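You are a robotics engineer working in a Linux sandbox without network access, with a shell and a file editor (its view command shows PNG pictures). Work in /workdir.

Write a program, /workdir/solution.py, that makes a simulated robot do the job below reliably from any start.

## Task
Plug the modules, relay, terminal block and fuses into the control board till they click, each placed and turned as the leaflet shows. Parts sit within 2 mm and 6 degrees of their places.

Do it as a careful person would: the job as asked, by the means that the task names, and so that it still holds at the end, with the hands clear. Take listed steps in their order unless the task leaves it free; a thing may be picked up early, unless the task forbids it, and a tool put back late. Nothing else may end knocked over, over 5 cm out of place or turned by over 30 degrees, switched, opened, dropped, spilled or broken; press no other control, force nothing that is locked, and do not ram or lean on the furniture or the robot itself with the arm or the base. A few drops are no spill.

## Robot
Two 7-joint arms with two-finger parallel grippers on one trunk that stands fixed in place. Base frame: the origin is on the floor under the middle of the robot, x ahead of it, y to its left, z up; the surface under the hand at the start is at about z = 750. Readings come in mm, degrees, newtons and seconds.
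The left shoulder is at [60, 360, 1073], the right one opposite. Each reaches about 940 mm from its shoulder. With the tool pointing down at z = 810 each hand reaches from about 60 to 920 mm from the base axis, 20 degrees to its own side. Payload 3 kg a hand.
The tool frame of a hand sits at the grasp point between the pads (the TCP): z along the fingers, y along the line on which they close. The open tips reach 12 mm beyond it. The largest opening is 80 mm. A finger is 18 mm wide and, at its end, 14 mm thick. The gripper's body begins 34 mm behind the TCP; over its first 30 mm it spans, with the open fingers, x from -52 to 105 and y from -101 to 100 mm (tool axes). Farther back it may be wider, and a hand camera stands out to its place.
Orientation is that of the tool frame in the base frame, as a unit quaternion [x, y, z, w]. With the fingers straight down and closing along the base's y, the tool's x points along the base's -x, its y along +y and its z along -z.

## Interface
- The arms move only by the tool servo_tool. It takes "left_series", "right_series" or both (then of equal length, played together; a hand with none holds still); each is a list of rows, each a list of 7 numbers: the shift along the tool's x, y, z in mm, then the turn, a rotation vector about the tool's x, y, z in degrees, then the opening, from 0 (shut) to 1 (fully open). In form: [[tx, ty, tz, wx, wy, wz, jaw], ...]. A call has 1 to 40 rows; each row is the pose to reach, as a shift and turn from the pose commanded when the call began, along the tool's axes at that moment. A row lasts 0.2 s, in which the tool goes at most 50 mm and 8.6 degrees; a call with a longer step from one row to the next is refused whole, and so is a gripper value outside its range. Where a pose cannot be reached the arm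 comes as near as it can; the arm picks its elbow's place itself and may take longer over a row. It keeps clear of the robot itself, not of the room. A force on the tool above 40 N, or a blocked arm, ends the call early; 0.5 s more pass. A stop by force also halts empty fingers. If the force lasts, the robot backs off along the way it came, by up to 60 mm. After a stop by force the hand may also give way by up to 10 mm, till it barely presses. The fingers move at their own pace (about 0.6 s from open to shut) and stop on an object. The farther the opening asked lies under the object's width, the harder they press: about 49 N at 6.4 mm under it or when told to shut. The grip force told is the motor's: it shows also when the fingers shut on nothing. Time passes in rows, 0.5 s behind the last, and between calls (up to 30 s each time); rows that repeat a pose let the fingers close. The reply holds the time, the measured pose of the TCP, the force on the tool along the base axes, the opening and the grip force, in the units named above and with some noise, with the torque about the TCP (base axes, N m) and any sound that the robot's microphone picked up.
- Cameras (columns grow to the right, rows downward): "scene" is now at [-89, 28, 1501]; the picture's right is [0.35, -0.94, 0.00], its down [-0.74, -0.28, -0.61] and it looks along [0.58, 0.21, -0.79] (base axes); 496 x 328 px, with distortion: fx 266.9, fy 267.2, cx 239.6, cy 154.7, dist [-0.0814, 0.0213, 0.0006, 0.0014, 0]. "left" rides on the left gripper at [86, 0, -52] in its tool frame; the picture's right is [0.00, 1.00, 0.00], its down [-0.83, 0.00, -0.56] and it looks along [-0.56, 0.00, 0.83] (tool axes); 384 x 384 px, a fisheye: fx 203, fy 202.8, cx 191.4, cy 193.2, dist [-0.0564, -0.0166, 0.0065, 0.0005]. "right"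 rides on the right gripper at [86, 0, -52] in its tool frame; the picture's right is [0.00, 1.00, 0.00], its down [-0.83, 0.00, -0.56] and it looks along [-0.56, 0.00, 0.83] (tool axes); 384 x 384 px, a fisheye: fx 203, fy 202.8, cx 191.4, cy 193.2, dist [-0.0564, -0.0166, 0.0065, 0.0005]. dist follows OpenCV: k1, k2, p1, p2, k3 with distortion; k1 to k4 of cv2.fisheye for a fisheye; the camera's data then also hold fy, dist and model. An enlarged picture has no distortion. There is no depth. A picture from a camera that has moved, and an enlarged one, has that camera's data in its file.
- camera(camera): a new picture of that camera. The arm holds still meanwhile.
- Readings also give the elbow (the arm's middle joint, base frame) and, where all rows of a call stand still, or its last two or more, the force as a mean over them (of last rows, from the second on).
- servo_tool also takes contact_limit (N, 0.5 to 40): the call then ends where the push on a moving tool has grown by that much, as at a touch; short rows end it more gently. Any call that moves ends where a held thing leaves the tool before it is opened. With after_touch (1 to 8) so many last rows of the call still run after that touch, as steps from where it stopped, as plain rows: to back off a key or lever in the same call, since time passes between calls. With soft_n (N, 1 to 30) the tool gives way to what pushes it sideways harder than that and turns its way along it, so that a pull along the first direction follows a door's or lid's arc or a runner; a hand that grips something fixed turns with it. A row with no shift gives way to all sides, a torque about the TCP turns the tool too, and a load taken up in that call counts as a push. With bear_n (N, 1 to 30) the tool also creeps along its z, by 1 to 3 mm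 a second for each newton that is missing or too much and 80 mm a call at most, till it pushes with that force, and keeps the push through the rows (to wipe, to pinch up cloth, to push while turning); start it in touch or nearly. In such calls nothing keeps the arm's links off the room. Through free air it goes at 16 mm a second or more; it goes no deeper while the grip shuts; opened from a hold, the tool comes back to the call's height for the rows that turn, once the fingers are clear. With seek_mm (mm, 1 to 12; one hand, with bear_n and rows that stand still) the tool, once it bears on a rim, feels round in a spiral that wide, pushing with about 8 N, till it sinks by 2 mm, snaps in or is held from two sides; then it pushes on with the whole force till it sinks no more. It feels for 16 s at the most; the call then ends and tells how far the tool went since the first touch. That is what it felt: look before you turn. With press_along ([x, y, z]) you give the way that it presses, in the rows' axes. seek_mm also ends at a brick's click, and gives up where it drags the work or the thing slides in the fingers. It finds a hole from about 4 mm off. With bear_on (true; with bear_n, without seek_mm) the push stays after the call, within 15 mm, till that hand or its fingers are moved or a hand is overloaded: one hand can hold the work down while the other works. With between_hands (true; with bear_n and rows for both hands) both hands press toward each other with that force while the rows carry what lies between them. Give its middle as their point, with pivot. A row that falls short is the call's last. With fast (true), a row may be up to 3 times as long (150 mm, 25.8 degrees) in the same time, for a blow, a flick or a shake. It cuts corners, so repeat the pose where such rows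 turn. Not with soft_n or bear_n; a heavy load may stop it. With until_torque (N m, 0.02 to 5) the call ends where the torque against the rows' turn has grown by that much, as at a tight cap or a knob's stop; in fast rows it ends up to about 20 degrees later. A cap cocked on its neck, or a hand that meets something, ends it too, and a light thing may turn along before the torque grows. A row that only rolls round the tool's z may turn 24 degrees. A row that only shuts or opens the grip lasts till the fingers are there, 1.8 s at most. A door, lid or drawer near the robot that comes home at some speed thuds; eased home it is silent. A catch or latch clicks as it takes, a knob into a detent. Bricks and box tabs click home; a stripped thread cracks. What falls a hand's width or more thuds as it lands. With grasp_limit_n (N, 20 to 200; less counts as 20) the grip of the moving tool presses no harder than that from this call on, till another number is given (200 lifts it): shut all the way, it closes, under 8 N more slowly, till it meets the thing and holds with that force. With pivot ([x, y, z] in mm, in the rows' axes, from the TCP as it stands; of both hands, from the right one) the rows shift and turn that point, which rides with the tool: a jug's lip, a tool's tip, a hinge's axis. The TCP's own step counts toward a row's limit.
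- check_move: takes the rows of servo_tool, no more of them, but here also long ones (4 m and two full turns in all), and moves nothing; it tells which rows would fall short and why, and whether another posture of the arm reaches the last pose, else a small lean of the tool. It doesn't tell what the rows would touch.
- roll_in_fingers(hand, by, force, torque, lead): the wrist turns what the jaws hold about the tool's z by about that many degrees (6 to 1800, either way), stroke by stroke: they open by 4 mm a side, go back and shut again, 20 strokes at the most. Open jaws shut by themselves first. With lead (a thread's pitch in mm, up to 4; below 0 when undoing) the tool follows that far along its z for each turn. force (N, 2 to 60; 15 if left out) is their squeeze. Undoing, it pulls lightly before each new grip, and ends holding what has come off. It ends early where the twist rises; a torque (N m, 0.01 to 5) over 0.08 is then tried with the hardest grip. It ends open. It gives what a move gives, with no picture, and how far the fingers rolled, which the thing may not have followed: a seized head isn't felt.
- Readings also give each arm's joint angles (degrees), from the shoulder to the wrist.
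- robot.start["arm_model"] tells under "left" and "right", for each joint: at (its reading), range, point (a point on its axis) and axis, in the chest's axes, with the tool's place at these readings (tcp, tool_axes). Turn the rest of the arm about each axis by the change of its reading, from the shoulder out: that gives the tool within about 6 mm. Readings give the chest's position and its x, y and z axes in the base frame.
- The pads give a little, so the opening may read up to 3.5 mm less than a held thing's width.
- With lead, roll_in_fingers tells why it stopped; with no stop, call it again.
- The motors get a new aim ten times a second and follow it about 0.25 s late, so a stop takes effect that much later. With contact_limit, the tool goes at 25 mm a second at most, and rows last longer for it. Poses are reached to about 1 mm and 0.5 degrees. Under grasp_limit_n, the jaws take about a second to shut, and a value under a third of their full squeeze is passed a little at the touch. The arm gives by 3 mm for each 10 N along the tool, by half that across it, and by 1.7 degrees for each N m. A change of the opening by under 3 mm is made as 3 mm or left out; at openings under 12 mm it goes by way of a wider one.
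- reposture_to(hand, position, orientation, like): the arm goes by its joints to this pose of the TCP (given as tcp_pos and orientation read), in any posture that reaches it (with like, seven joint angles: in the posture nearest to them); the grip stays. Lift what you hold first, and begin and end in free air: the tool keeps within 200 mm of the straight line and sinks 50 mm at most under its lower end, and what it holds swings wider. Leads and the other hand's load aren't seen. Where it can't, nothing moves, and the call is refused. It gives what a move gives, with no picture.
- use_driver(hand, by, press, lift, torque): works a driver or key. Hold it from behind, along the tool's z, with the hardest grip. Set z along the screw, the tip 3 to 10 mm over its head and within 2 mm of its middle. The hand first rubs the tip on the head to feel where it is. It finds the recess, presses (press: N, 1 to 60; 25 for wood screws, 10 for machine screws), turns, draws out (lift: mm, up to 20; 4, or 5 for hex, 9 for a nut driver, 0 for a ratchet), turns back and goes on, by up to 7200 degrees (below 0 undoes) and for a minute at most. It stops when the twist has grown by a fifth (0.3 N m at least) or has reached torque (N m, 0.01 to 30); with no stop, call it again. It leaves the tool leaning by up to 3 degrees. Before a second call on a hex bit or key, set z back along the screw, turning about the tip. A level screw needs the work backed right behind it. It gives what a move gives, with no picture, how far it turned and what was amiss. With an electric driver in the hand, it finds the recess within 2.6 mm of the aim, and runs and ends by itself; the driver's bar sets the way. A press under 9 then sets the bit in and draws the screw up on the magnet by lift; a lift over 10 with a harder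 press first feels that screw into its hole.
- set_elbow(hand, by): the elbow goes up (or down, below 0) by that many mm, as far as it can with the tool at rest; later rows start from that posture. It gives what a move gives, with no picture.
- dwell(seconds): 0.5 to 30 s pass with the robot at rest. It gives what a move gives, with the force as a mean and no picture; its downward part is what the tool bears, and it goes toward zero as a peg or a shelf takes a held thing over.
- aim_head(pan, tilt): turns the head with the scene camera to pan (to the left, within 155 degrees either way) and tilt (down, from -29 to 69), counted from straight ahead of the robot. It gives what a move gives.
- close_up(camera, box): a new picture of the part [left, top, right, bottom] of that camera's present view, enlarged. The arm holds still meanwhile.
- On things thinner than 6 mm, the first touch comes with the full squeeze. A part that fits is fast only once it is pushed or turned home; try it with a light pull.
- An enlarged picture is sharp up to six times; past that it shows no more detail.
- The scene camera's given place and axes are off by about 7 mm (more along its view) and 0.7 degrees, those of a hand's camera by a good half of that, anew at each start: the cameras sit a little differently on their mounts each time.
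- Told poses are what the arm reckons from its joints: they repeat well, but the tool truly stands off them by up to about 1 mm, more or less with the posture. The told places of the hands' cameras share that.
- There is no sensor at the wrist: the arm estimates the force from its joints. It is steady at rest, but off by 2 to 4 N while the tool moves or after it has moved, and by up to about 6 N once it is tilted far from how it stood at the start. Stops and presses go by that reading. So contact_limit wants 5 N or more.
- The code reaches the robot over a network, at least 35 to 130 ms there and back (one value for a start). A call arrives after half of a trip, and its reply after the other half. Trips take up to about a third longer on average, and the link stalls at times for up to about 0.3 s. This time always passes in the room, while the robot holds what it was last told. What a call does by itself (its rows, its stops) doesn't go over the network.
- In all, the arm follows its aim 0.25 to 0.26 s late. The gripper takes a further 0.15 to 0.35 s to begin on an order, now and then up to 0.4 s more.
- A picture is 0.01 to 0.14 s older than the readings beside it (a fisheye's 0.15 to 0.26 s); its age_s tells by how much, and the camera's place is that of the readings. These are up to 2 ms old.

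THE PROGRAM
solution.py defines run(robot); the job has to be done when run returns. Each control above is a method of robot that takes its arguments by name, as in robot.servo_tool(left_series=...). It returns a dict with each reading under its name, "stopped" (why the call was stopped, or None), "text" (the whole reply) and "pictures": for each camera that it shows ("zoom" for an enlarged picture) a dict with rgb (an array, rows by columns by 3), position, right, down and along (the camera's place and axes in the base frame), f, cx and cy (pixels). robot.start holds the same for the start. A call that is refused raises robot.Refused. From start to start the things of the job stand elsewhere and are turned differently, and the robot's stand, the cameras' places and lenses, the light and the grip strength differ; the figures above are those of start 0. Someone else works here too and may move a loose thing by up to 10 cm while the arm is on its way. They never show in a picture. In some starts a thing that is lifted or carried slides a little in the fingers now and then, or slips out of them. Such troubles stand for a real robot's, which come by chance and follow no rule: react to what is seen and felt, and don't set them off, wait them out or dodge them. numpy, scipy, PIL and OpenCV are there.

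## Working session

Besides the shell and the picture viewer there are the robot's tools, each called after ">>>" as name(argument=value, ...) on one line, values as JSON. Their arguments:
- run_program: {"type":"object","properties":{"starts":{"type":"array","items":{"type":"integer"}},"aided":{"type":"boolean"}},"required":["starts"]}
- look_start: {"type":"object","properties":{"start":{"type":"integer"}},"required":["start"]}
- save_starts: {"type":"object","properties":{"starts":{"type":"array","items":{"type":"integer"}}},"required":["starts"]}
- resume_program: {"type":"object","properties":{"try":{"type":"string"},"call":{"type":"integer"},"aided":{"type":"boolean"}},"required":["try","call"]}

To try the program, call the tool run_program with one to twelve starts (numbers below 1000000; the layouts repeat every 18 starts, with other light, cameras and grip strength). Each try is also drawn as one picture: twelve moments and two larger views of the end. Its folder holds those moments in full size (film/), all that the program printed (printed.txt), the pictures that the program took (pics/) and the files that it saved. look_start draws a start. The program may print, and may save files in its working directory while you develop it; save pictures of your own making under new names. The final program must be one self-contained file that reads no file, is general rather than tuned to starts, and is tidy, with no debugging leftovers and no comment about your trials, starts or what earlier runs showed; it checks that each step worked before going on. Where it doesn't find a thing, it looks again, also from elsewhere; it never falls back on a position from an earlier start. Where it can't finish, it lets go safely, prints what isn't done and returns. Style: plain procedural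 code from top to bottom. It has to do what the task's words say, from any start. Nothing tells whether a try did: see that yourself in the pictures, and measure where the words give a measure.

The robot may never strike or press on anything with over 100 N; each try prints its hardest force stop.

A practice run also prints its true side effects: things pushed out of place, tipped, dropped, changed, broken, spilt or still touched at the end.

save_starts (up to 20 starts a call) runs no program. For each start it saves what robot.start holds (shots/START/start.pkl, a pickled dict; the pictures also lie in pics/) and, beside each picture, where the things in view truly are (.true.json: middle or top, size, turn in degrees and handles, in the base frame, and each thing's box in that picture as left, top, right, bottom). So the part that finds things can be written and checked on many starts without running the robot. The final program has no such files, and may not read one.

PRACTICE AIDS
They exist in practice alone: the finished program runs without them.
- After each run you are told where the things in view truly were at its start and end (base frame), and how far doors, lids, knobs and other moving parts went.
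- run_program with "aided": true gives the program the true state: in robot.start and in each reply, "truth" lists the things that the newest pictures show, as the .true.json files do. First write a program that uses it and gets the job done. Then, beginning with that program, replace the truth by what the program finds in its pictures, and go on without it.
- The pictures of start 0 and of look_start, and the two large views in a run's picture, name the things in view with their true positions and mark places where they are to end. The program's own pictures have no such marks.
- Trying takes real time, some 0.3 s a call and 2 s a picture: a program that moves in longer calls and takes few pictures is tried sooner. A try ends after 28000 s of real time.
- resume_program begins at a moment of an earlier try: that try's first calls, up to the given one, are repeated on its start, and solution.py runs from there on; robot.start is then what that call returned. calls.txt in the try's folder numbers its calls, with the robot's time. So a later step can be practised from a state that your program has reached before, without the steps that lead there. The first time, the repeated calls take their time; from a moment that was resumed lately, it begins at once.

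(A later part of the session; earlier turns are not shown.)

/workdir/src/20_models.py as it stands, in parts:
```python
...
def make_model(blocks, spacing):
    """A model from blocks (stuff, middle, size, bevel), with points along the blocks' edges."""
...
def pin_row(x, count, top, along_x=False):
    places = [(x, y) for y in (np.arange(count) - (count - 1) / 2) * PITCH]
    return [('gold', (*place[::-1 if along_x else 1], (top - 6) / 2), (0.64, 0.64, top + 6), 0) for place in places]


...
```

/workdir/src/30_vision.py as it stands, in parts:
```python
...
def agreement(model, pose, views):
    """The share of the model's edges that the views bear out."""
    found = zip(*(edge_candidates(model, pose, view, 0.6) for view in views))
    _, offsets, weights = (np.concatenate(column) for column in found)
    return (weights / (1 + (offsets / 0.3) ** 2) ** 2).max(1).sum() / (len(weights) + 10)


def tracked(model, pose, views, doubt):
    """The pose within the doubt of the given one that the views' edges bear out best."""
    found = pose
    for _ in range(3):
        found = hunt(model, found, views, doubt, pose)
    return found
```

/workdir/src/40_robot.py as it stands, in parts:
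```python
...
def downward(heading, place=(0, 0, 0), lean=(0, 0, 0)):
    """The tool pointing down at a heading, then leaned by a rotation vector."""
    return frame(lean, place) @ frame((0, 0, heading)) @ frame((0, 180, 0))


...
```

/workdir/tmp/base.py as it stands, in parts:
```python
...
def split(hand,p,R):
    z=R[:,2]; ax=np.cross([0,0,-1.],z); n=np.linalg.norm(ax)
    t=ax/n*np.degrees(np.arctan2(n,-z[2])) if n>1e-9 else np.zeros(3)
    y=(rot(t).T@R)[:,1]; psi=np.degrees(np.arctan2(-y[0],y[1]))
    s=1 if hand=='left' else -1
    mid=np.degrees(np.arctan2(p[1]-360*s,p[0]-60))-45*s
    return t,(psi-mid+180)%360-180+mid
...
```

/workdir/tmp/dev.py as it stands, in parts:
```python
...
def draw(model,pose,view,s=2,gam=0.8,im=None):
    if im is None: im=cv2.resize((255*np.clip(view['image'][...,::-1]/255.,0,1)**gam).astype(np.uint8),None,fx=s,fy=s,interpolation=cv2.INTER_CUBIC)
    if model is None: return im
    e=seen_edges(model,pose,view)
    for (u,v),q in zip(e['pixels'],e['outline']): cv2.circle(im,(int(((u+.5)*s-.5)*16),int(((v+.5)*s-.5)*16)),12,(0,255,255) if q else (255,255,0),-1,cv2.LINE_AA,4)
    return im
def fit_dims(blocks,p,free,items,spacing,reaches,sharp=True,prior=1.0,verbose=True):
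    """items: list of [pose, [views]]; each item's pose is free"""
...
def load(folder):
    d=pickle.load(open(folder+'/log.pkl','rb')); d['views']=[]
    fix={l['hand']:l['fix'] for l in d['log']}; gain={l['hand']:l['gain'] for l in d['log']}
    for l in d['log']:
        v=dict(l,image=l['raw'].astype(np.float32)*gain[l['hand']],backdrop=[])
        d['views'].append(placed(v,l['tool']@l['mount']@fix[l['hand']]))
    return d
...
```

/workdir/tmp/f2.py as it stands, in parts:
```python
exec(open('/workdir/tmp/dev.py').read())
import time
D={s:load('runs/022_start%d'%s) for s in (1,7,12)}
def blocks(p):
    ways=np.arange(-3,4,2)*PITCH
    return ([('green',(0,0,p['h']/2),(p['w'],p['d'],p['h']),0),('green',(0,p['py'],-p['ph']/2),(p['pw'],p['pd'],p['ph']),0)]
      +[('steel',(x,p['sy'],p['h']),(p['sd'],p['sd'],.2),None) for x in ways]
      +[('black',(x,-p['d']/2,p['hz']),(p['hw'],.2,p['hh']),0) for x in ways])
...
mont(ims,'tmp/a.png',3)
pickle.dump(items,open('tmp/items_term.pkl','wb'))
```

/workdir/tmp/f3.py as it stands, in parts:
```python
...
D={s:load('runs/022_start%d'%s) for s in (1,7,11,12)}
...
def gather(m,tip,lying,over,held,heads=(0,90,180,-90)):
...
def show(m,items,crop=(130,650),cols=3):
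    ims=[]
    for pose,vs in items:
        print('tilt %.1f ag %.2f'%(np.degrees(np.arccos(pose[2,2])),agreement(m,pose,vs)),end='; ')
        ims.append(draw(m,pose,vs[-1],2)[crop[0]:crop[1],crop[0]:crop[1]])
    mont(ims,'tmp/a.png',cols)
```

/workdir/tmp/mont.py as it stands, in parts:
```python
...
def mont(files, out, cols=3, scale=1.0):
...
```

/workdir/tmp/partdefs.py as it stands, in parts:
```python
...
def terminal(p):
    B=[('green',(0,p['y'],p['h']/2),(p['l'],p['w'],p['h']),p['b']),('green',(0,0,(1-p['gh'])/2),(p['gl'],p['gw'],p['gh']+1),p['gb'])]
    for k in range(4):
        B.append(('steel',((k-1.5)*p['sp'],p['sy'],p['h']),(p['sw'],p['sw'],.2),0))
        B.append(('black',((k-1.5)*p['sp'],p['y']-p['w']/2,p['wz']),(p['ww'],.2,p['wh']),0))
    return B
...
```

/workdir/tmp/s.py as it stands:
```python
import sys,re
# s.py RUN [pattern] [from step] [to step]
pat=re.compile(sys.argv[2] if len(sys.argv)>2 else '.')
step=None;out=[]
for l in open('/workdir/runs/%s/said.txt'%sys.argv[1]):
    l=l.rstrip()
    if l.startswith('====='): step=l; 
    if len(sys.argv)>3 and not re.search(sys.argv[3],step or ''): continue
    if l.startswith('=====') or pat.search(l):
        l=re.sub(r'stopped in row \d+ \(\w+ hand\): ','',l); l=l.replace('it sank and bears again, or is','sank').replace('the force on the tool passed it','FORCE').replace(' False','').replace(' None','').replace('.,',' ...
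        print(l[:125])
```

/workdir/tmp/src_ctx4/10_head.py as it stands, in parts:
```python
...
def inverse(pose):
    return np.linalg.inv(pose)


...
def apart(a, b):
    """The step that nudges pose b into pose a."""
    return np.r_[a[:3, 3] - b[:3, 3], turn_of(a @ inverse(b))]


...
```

View /workdir/tmp/a.png

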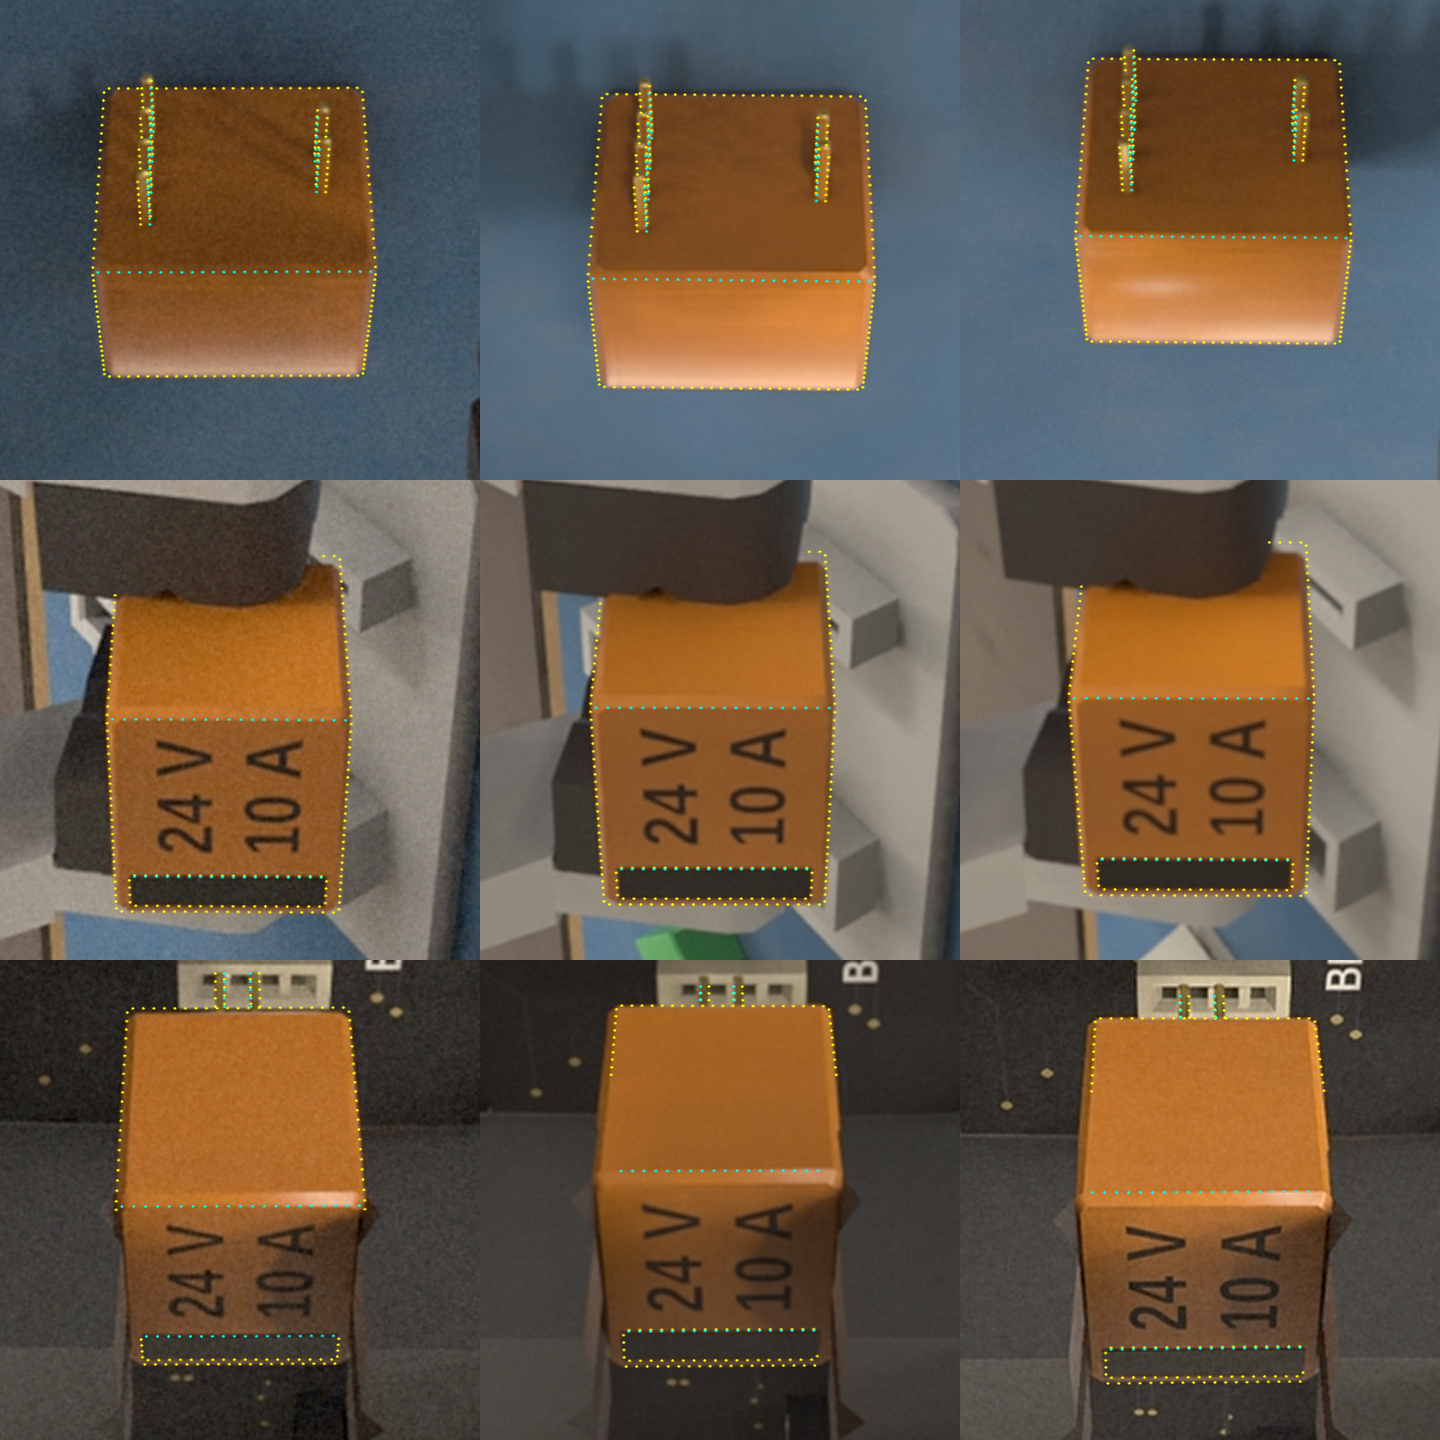

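```bash
cd /workdir && cat > tmp/f4.py <<'E'
exec(open('/workdir/tmp/f3.py').read())
def blocks(p):
    return ([('orange', (0, 0, p['h']/2), (p['w'],p['d'],p['h']), p['b']), ('black', (p['sx'], 0, p['h']), (p['sw'],p['sd'], 0.1), 0)]
            + pin_row(-6.35, 4, 0) + pin_row(6.35, 2, 0))
p=dict(w=19.5,d=15.5,h=15.5,sx=-7.2,sw=3,sd=13,b=.7)
m=make_model(blocks(p),.7)
items=gather(m,8,[(1,95,96),(7,89,90),(11,113,114)],[(1,97,98),(7,91,92),(11,115,116)],[(1,99),(7,93),(12,139)])
for _ in range(2):
    p=fit_dims(blocks,p,list(p),items,.5,(.5,.4,.3,.3,.25))
    m=make_model(blocks(p),.7)
    for it in items: it[0]=tracked(m,it[0],it[1],W)
show(m,items,(150,630))
for pose,vs in items[6:]: print(apart(inverse(vs[0]['tool'])@pose,np.eye(4))[:3],(inverse(vs[0]['tool'])@pose)[:3,2])
exec(open('/workdir/tmp/f2.py').read().split('import time')[1].split('p=dict')[0].replace("p['h']),0),('green'","p['h']),p['b']),('green'").replace("-p['ph']/2),(p['pw'],p['pd'],p['ph']),0)]","(1-p['ph'])/2),(p['pw'],p['pd'],p['ph']+1),p['b']),('green',(0,0,0),(p['pw']-1,p['pd'],.02),0)]").replace("D={s:load('runs/022_start%d'%s) for s in (1,7,12)}",""))
items=pickle.load(open('tmp/items_term.pkl','rb'))
p=dict(w=21,d=13,h=12.4,py=0,ph=7.6,pw=20.2,pd=7.1,sy=-2.47,sd=3.84,hz=5.2,hw=3.4,hh=4.5,b=.6)
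for _ in range(2):
    m=make_model(blocks(p),.7)
    for it in items: it[0]=tracked(m,it[0],it[1],W)
    p=fit_dims(blocks,p,[k for k in p if k!='py'],items,.5,(.5,.4,.3,.3,.25))
m=make_model(blocks(p),.7)
print(['%.1f'%np.degrees(np.arccos(tracked(m,it[0],it[1],W)[2,2])) for it in items])
print(['%.1f'%np.degrees(np.arccos(tracked(m,it[0],it[1][:1],W)[2,2])) for it in items])
E
python3 tmp/f4.py
```

```text
0.5 agree 0.69; 0.4 agree 0.66; 0.3 agree 0.60; 0.3 agree 0.60; 0.25 agree 0.56; {'w': 19.33, 'd': 15.47, 'h': 15.68, 'sx': -7.08, 'sw': 2.98, 'sd': 13.23, 'b': 0.5}
0.5 agree 0.72; 0.4 agree 0.68; 0.3 agree 0.61; 0.3 agree 0.61; 0.25 agree 0.56; {'w': 19.33, 'd': 15.5, 'h': 15.74, 'sx': -7.01, 'sw': 3.01, 'sd': 13.26, 'b': 0.5}
tilt 90.7 ag 0.43; tilt 90.3 ag 0.53; tilt 90.8 ag 0.51; tilt 54.5 ag 0.55; tilt 54.4 ag 0.44; tilt 57.9 ag 0.48; tilt 1.2 ag 0.56; tilt 3.9 ag 0.66; tilt 0.7 ag 0.62; [-0.66 -0.22 20.32] [-0.01  0.02 -1.  ]
[-2.85 -0.09 20.96] [ 0.07  0.01 -1.  ]
[-1.12 -0.03 21.13] [ 0.    0.01 -1.  ]
0.5 agree 0.69; 0.4 agree 0.72; 0.3 agree 0.79; 0.3 agree 0.79; 0.25 agree 0.76; {'w': 20.69, 'd': 12.51, 'h': 12.0, 'py': 0.0, 'ph': 7.46, 'pw': 19.88, 'pd': 6.77, 'sy': -2.45, 'sd': 3.84, 'hz': 5.04, 'hw': 3.39, 'hh': 4.53, 'b': 0.0}
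0.5 agree 0.83; 0.4 agree 0.81; 0.3 agree 0.79; 0.3 agree 0.79; 0.25 agree 0.76; {'w': 20.69, 'd': 12.5, 'h': 12.0, 'py': 0.0, 'ph': 7.46, 'pw': 19.88, 'pd': 6.76, 'sy': -2.44, 'sd': 3.84, 'hz': 5.04, 'hw': 3.39, 'hh': 4.53, 'b': 0.0}
['89.6', '89.8', '90.0', '89.8', '52.4', '52.0', '52.5', '2.5', '4.6']
['89.5', '89.8', '89.6', '89.5', '52.2', '52.3', '52.1', '2.5', '4.6']
```

```bash
cd /workdir && cat > tmp/f5.py <<'E'
exec(open('/workdir/tmp/f3.py').read())
def blocks(p):
    return ([('red', (0, 0, p['h']/2), (p['w'],p['d'],p['h']), 0), ('red', (0, 0, p['h']+p['ch']/2), (p['cw'],p['cd'],p['ch']), 0)]
            + [('steel', (x*p['bx'], 0, -p['bl']/2), (p['bw'], 0.65, p['bl']), 0) for x in (-1,1)])
p=dict(w=18.1,d=4.2,h=10.5,ch=1.7,cw=18.9,cd=5.2,bx=4.62,bw=5.2,bl=6.5)
m=make_model(blocks(p),.7)
items=gather(m,7.3,[(1,113,114),(1,130,131),(12,180,181)],[(1,115,116),(1,132,133)],[(1,117),(1,127),(1,134)],(0,))
v=D[1]['views'][142]; items.append([tracked(m,v['tool']@inverse(downward(0,(0,0,19.3+34))),[v],W),[v]])
p=fit_dims(blocks,p,list(p),items,.5,(.8,.6,.5,.4,.3,.3,.25))
m=make_model(blocks(p),.7)
for it in items: it[0]=tracked(m,it[0],it[1],W)
p=fit_dims(blocks,p,list(p),items,.5,(.4,.3,.3,.25))
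show(make_model(blocks(p),.7),items,(150,630))
E
python3 tmp/f5.py
```

```text
0.8 agree 0.85; 0.6 agree 0.85; 0.5 agree 0.83; 0.4 agree 0.80; 0.3 agree 0.71; 0.3 agree 0.71; 0.25 agree 0.67; {'w': 18.48, 'd': 4.26, 'h': 10.69, 'ch': 1.78, 'cw': 19.21, 'cd': 5.22, 'bx': 4.66, 'bw': 5.25, 'bl': 6.5}
0.4 agree 0.85; 0.3 agree 0.80; 0.3 agree 0.79; 0.25 agree 0.74; {'w': 18.54, 'd': 4.21, 'h': 10.73, 'ch': 1.82, 'cw': 19.25, 'cd': 5.19, 'bx': 4.67, 'bw': 5.26, 'bl': 6.52}
tilt 87.6 ag 0.73; tilt 86.9 ag 0.73; tilt 88.0 ag 0.60; tilt 44.8 ag 0.71; tilt 49.8 ag 0.68; tilt 6.4 ag 0.56; tilt 5.7 ag 0.34; tilt 5.1 ag 0.54; tilt 2.5 ag 0.77; 
```

View /workdir/tmp/a.png

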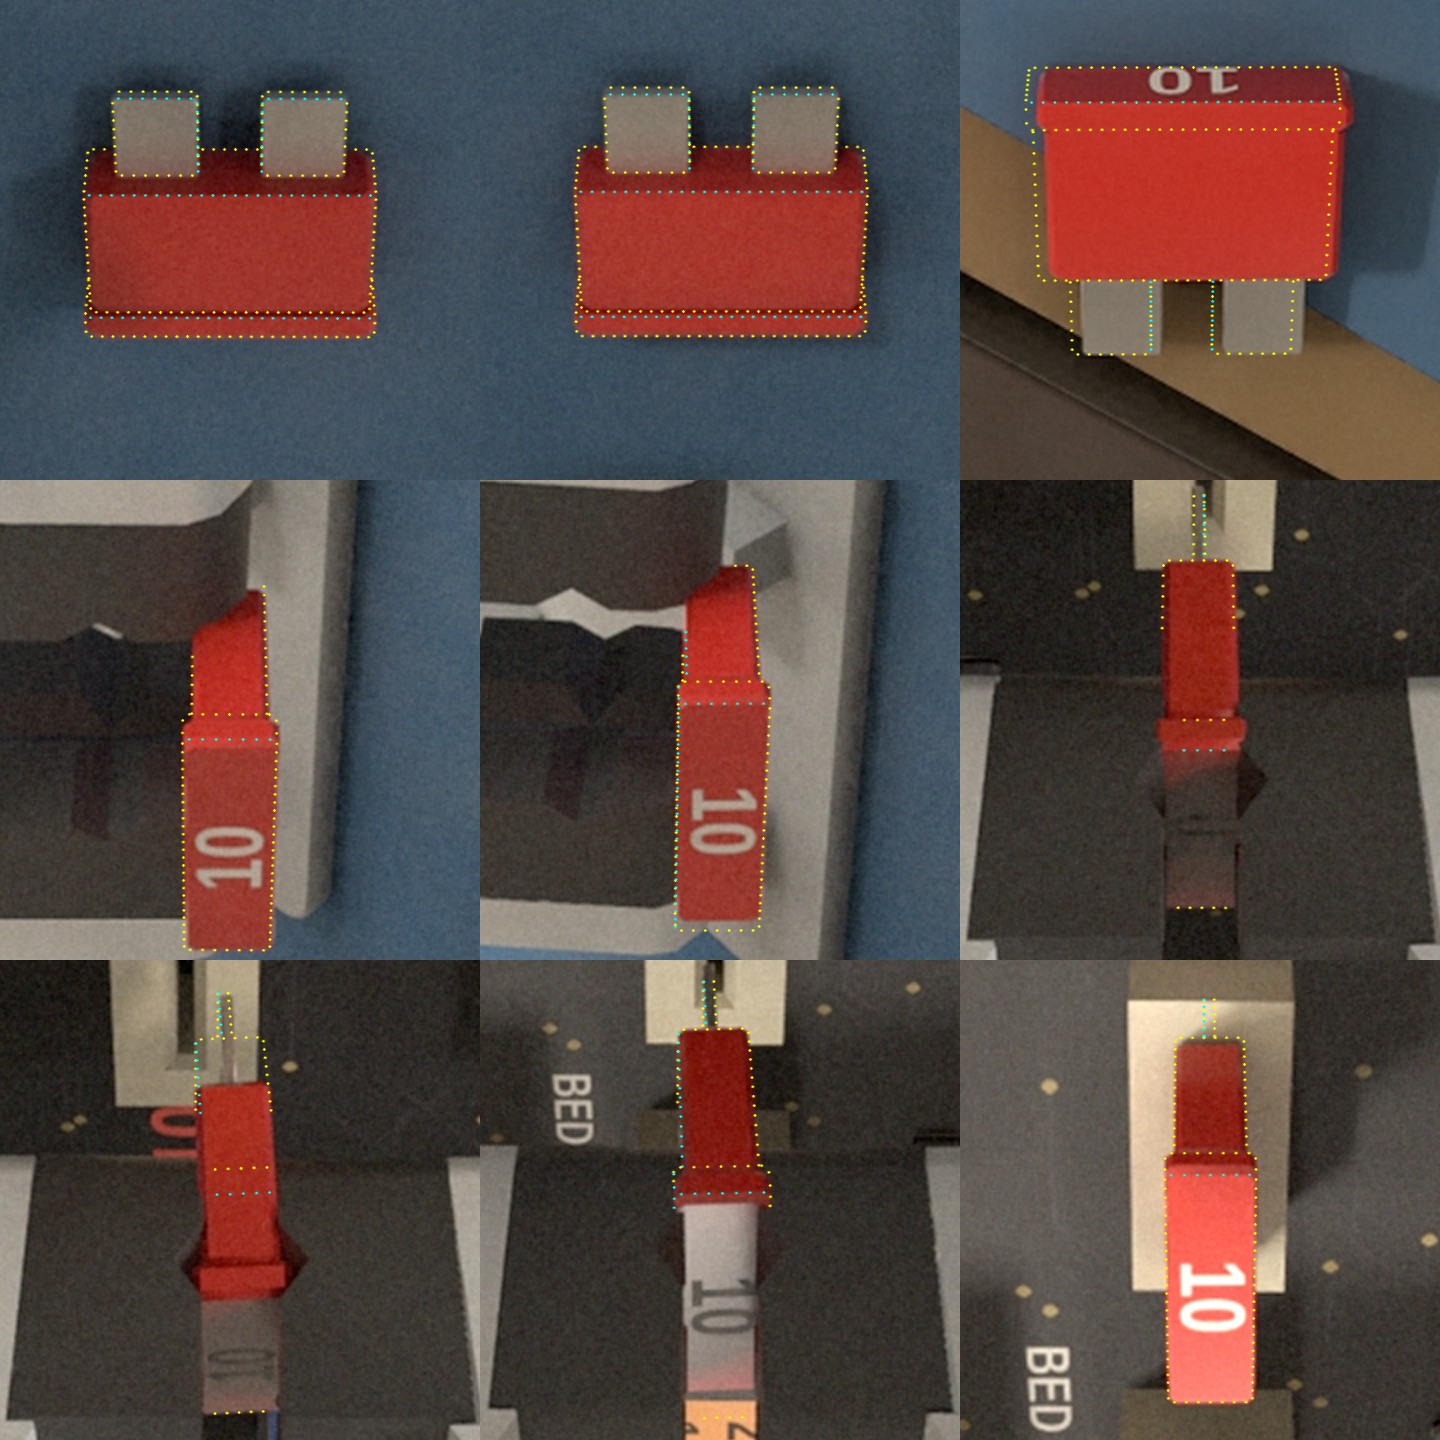

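```bash
cd /workdir && cat > tmp/f6.py <<'E'
exec(open('/workdir/tmp/f3.py').read())
def blocks(p,stuff='purple'):
    return ([(stuff, (0, 0, 2.54+p['t']/2), (p['w'], p['d'], p['t']), 0), (stuff, (0, p['hy'], (4.14+p['hb'])/2), (p['hw'], p['hd'], p['hb']-4.14), 0),
             ('red', (-6.35, 0, 1.27), (2.54, p['sd'], 2.54), 0), ('black', (6.35, 0, 1.27), (2.54, p['sd'], 2.54), 0),
             ('steel', (0, p['py'], (4.14+p['ph'])/2), (p['pd'], p['pd'], p['ph']-4.14), None)]
            + [(stuff, (x*(p['hw']-p['ft'])/4, p['hy'], (p['hb']+p['fh'])/2), (p['ft'], p['hd'], p['fh']-p['hb']), 0) for x in (-2,-1,0,1,2)]
            + pin_row(-6.35, 8, 4.95) + pin_row(6.35, 8, 4.95))
p=dict(t=1.6,w=15.24,d=20.32,hy=2.2,hb=6.9,hw=11,hd=14.1,sd=20.32,py=-7.4,pd=3.4,ph=6.25,ft=1,fh=16.1)
m=make_model(blocks(p),.7)
items=gather(m,7.5,[(1,61,62),(7,62,63),(11,64,65)],[(1,63,64),(7,64,65),(11,66,67)],[(1,65),(7,66),(11,68)],(90,-90))
p=fit_dims(blocks,p,list(p),items,.5,(.5,.4,.3,.3,.25))
m=make_model(blocks(p),.7)
for it in items: it[0]=tracked(m,it[0],it[1],W)
p=fit_dims(blocks,p,list(p),items,.5,(.4,.3,.3,.25))
show(make_model(blocks(p),.7),items,(150,630))
E
python3 tmp/f6.py
```

```text
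0.5 agree 0.86; 0.4 agree 0.83; 0.3 agree 0.76; 0.3 agree 0.76; 0.25 agree 0.71; {'t': 1.62, 'w': 15.2, 'd': 20.3, 'hy': 2.46, 'hb': 7.06, 'hw': 11.22, 'hd': 13.89, 'sd': 20.21, 'py': -6.78, 'pd': 3.37, 'ph': 5.89, 'ft': 1.04, 'fh': 16.11}
0.4 agree 0.83; 0.3 agree 0.76; 0.3 agree 0.77; 0.25 agree 0.72; {'t': 1.62, 'w': 15.21, 'd': 20.3, 'hy': 2.48, 'hb': 7.06, 'hw': 11.24, 'hd': 13.84, 'sd': 20.23, 'py': -6.74, 'pd': 3.4, 'ph': 5.84, 'ft': 1.04, 'fh': 16.1}
tilt 99.6 ag 0.65; tilt 99.4 ag 0.76; tilt 99.8 ag 0.70; tilt 55.2 ag 0.59; tilt 54.9 ag 0.62; tilt 55.3 ag 0.41; tilt 1.0 ag 0.60; tilt 1.1 ag 0.65; tilt 3.7 ag 0.67; 
```

View /workdir/tmp/a.png

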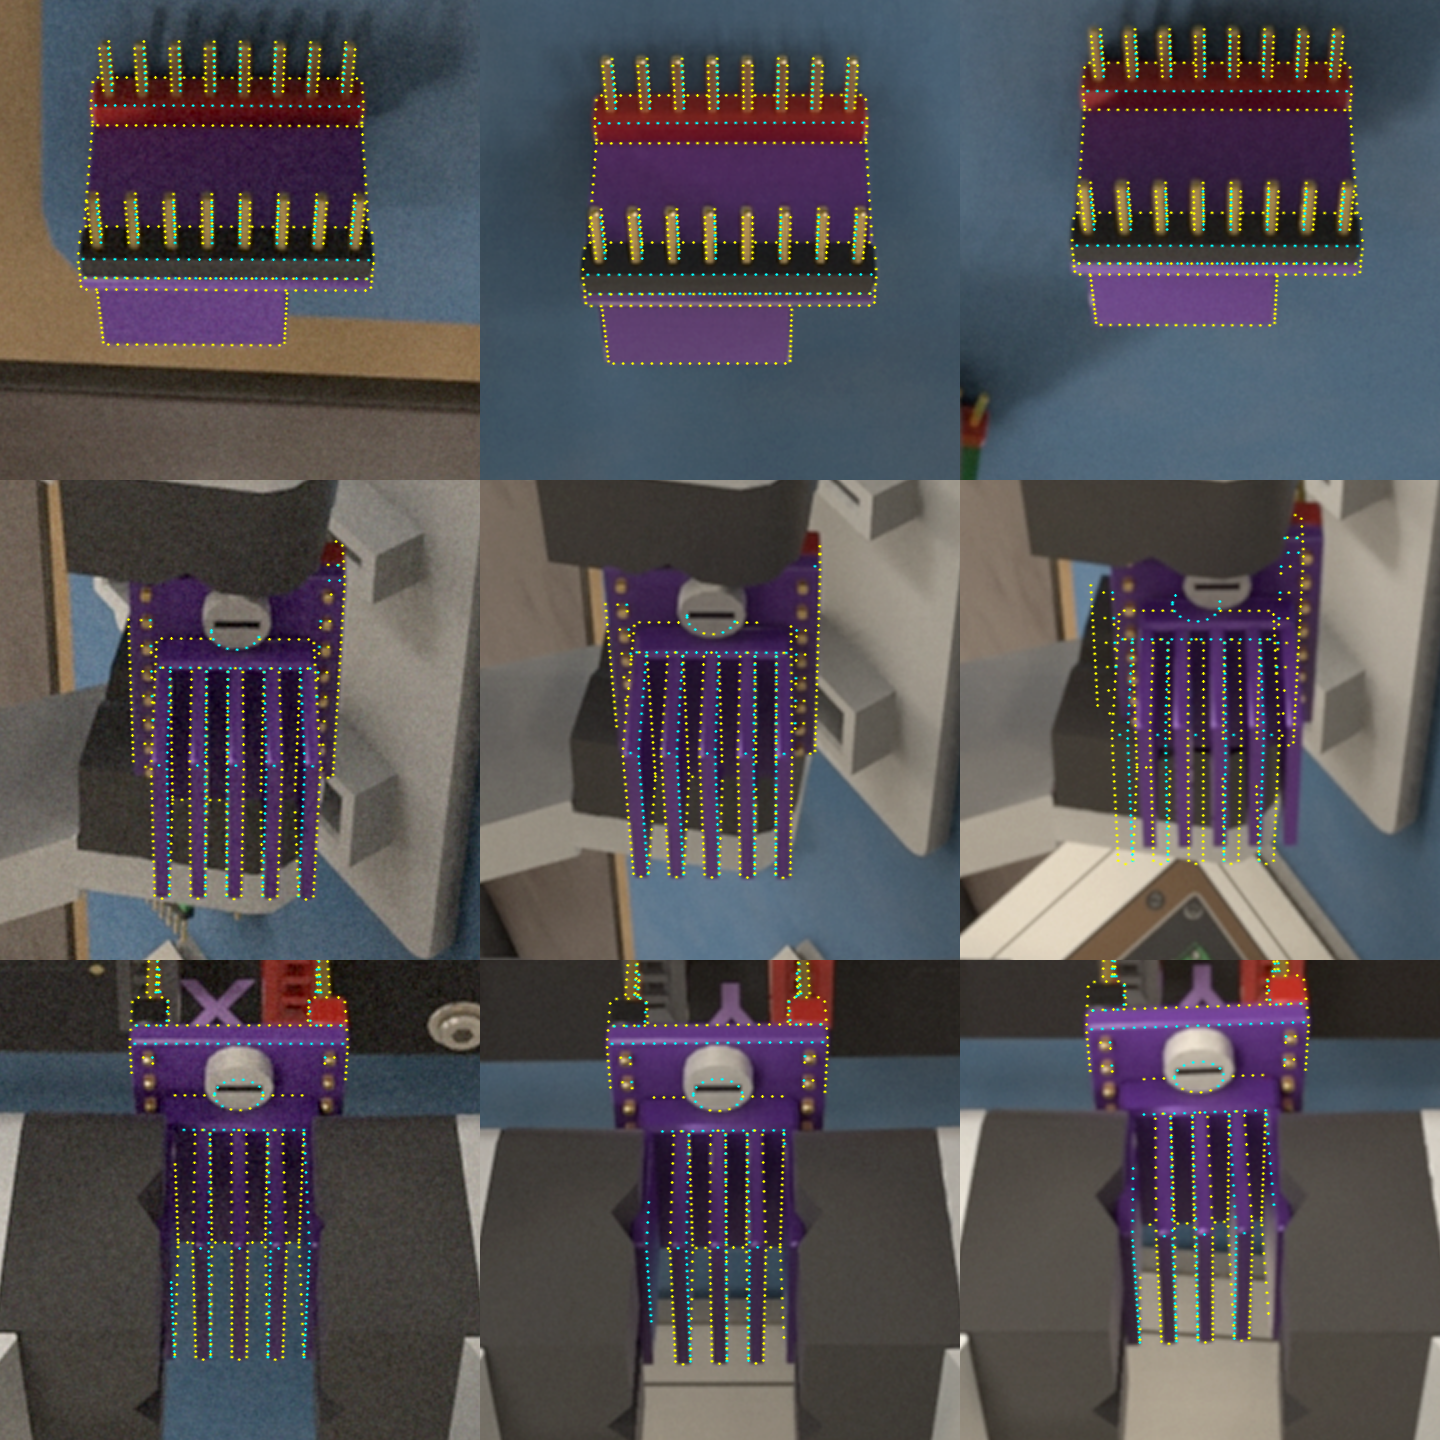

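```bash
cd /workdir && python3 tmp/s.py 022_start11 '.' 'purple' | sed -n 20,50p; cat > tmp/f7.py <<'E'
exec(open('/workdir/tmp/f6.py').read().split("p=dict")[0])
p={'t': 1.62, 'w': 15.21, 'd': 20.3, 'hy': 2.48, 'hb': 7.06, 'hw': 11.24, 'hd': 13.84, 'sd': 20.23, 'py': -7.4, 'pd': 4.4, 'ph': 6.2, 'ft': 1.04, 'fh': 16.1}
m=make_model(blocks(p),.7)
V=D[11]['views']; g=V[67]['tool']@inverse(downward(-90,(0,0,45.5))); g2=V[67]['tool']@inverse(downward(90,(0,0,45.5)))
g=max((g,g2),key=lambda g:agreement(m,tracked(m,g,[V[67]],W),[V[67]]))
ims=[]
for i in (66,67):
    a=tracked(m,g,[V[i]],W); print(apart(a,g),agreement(m,a,[V[i]])); ims.append(draw(m,a,V[i],2)[150:630,150:630])
    print(V[i]['screens'][1][0][:3,3])
items=gather(m,7.5,[],[(1,63,64),(7,64,65)],[(1,65),(7,66),(11,68)],(90,-90))
fit_dims(blocks,p,['py','pd','ph'],items,.5,(.5,.4,.3,.3,.25))
mont(ims,'tmp/a.png',2)
E
python3 tmp/f7.py
```

```text
held [0,0,0,0,0,0] 0.17
board [-1.5,0.1,0.1,0.1,0.1,-0.1] 0.94
touch [0.7,0.1,9.4,0.3,0,-0.4]
seek [0.6,-0.3,8.8,0.5,-0.3,-0.8]  [-0.1, -0.1, -0.4]
held [0,0,0,0,0.1,0] 0.18
board [0.1,-0.1,0.1,0,0,0] 0.95
touch [0.7,0.1,8.8,0.3,0.1,0.1]
seek [0.6,-0.1,8.3,0.1,-0.3,0.6]  [-0.1, 0.1, -0.6]
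held [0,0,0,0,0,0] 0.19
board [-0.1,-0.1,0.1,0,0,0] 0.92
touch [0,0.1,8.9,0.1,-0.2,-0.2]
seek [1.1,0.1,4.1,1.5,0.1,-0.2] True  sank [1.1, -0.4, -4.7]
end [0.1,0.1,1.7,1.2,0.1,0.1]
===== purple driver 287
plan left move [0,0,0,-26.6] 23.4 aside -40 [-90.5,-75.9,7.7]
locate 1 [-1.2,0.6,-0.2,1.2,0,-0.3] 2.43 low 0.1 tilt 100
locate 2 [-0.2,-0.5,0,0.1,-0.2,0.4] 2.1 low 0.1 tilt 100
down [0.5,-0.3,-0.2,0.1,-0.1,0.1] low
gap 21.1 23.5
set down [160.3,-115.1,12.3] 21.1
===== purple driver 316
plan right give [0.2,0.1,0,243.7] 20.3 aside -40 [160.2,-115.1,7.4]
locate 1 [-5.3,-1.6,0.9,-0.5,0.4,-1.4] 1.94 low 0.9 tilt 100
locate 2 [-0.2,-0.2,-0.5,-0.1,0,-0.1] 1.79 low 0.4 tilt 99
down [0.5,-0.2,-0.5,0,0.1,0] 
gap 19.6 20.3
plan left plug [-55.2,0,0,0.1] 11.0 aside -40 [89.2,-109.6,81.8]
locate 1 [2.1,2.4,-0.2,0,-4.2,6.2] 1.87 low 69.4 tilt 56
locate 2 [0.8,-3.6,-3,4.7,3.2,-3.8] 1.53 low 66.8 tilt 51
down [-0.2,-0.3,0,0.2,-0.2,-0.3] 
gap 10.3 11.0
[-0.01 -2.86 -1.09 -0.18  1.98 -3.19] 0.6164593422162615
[490.4 180.2 832. ]
[-1.21 -2.8  -2.76 -1.24  4.45 -6.2 ] 0.6736438539221073
[490.5 180.2 831.9]
0.5 agree 0.87; 0.4 agree 0.85; 0.3 agree 0.80; 0.3 agree 0.80; 0.25 agree 0.75; {'t': 1.62, 'w': 15.21, 'd': 20.3, 'hy': 2.48, 'hb': 7.06, 'hw': 11.24, 'hd': 13.84, 'sd': 20.23, 'py': -7.76, 'pd': 4.7, 'ph': 6.08, 'ft': 1.04, 'fh': 16.1}
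```

View /workdir/tmp/a.png

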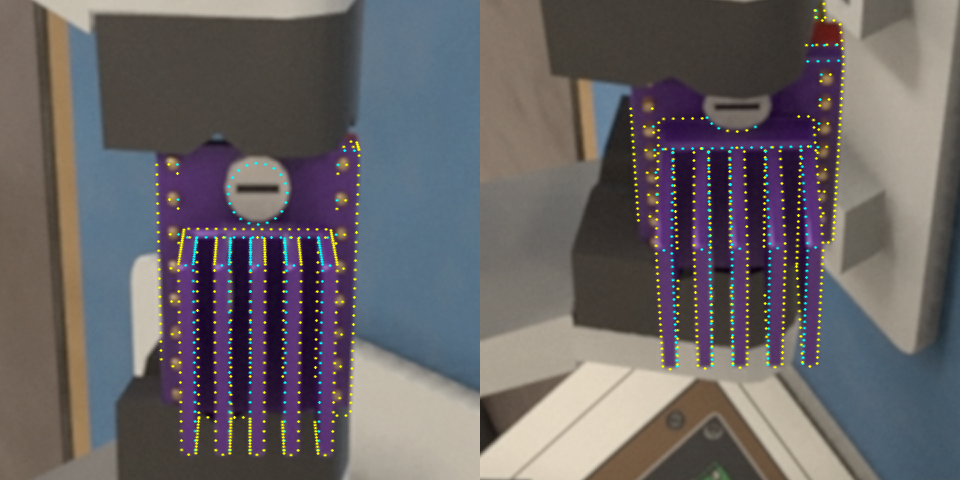

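```bash
cd /workdir && cat > tmp/f8.py <<'E'
exec(open('/workdir/tmp/f3.py').read())
def blocks(p):
    return ([('navy', (0, 0, 3.35), (p['w'], p['d'], 1.6), 0), ('steel', (p['ux'], 0, 4.15+p['uh']/2), (p['uw'], p['ud'], p['uh']), 0),
             ('black', (p['cx'], 0, 4.15+p['ch']/2), (p['cw'], p['cw'], p['ch']), 0), ('steel', (p['bx'], 0, 4.15+p['bh']/2), (p['bw'], p['bd'], p['bh']), 0)]
            + [('black', (0, y, 1.27), (38.1, 2.54, 2.54), 0) for y in (-7.62, 7.62)]
            + pin_row(-7.62, 15, 4.95, True) + pin_row(7.62, 15, 4.95, True))
p=dict(w=44.9,d=18.2,ux=-17,uw=13.8,ud=11.8,uh=6.2,cx=5,cw=10,ch=1.2,bx=16.5,bw=4.8,bd=5.8,bh=2)
m=make_model(blocks(p),.7)
items=gather(m,.7,[(1,42,43),(7,40,41),(11,40,41),(12,76,77),(7,38,39)],[],[(1,44),(7,42),(11,42),(12,78)],(0,180))
p=fit_dims(blocks,p,list(p),items,.5,(.8,.6,.5,.4,.3,.3,.25))
m=make_model(blocks(p),.7)
for it in items: it[0]=tracked(m,it[0],it[1],W)
p=fit_dims(blocks,p,list(p),items,.5,(.4,.3,.3,.25))
show(make_model(blocks(p),.7),items,(150,630))
E
python3 tmp/f8.py
```

```text
0.8 agree 0.74; 0.6 agree 0.72; 0.5 agree 0.69; 0.4 agree 0.65; 0.3 agree 0.59; 0.3 agree 0.60; 0.25 agree 0.59; {'w': 44.71, 'd': 18.4, 'ux': -16.96, 'uw': 13.55, 'ud': 11.87, 'uh': 6.41, 'cx': 5.19, 'cw': 10.0, 'ch': 0.85, 'bx': 16.55, 'bw': 4.43, 'bd': 5.96, 'bh': 1.96}
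0.4 agree 0.63; 0.3 agree 0.58; 0.3 agree 0.58; 0.25 agree 0.58; {'w': 44.7, 'd': 18.39, 'ux': -16.96, 'uw': 13.54, 'ud': 11.87, 'uh': 6.42, 'cx': 5.19, 'cw': 10.0, 'ch': 0.84, 'bx': 16.54, 'bw': 4.41, 'bd': 5.97, 'bh': 1.97}
tilt 1.0 ag 0.56; tilt 0.5 ag 0.65; tilt 0.2 ag 0.68; tilt 0.1 ag 0.51; tilt 84.8 ag 0.12; tilt 0.7 ag 0.55; tilt 0.6 ag 0.48; tilt 1.4 ag 0.53; tilt 2.3 ag 0.58; 
```

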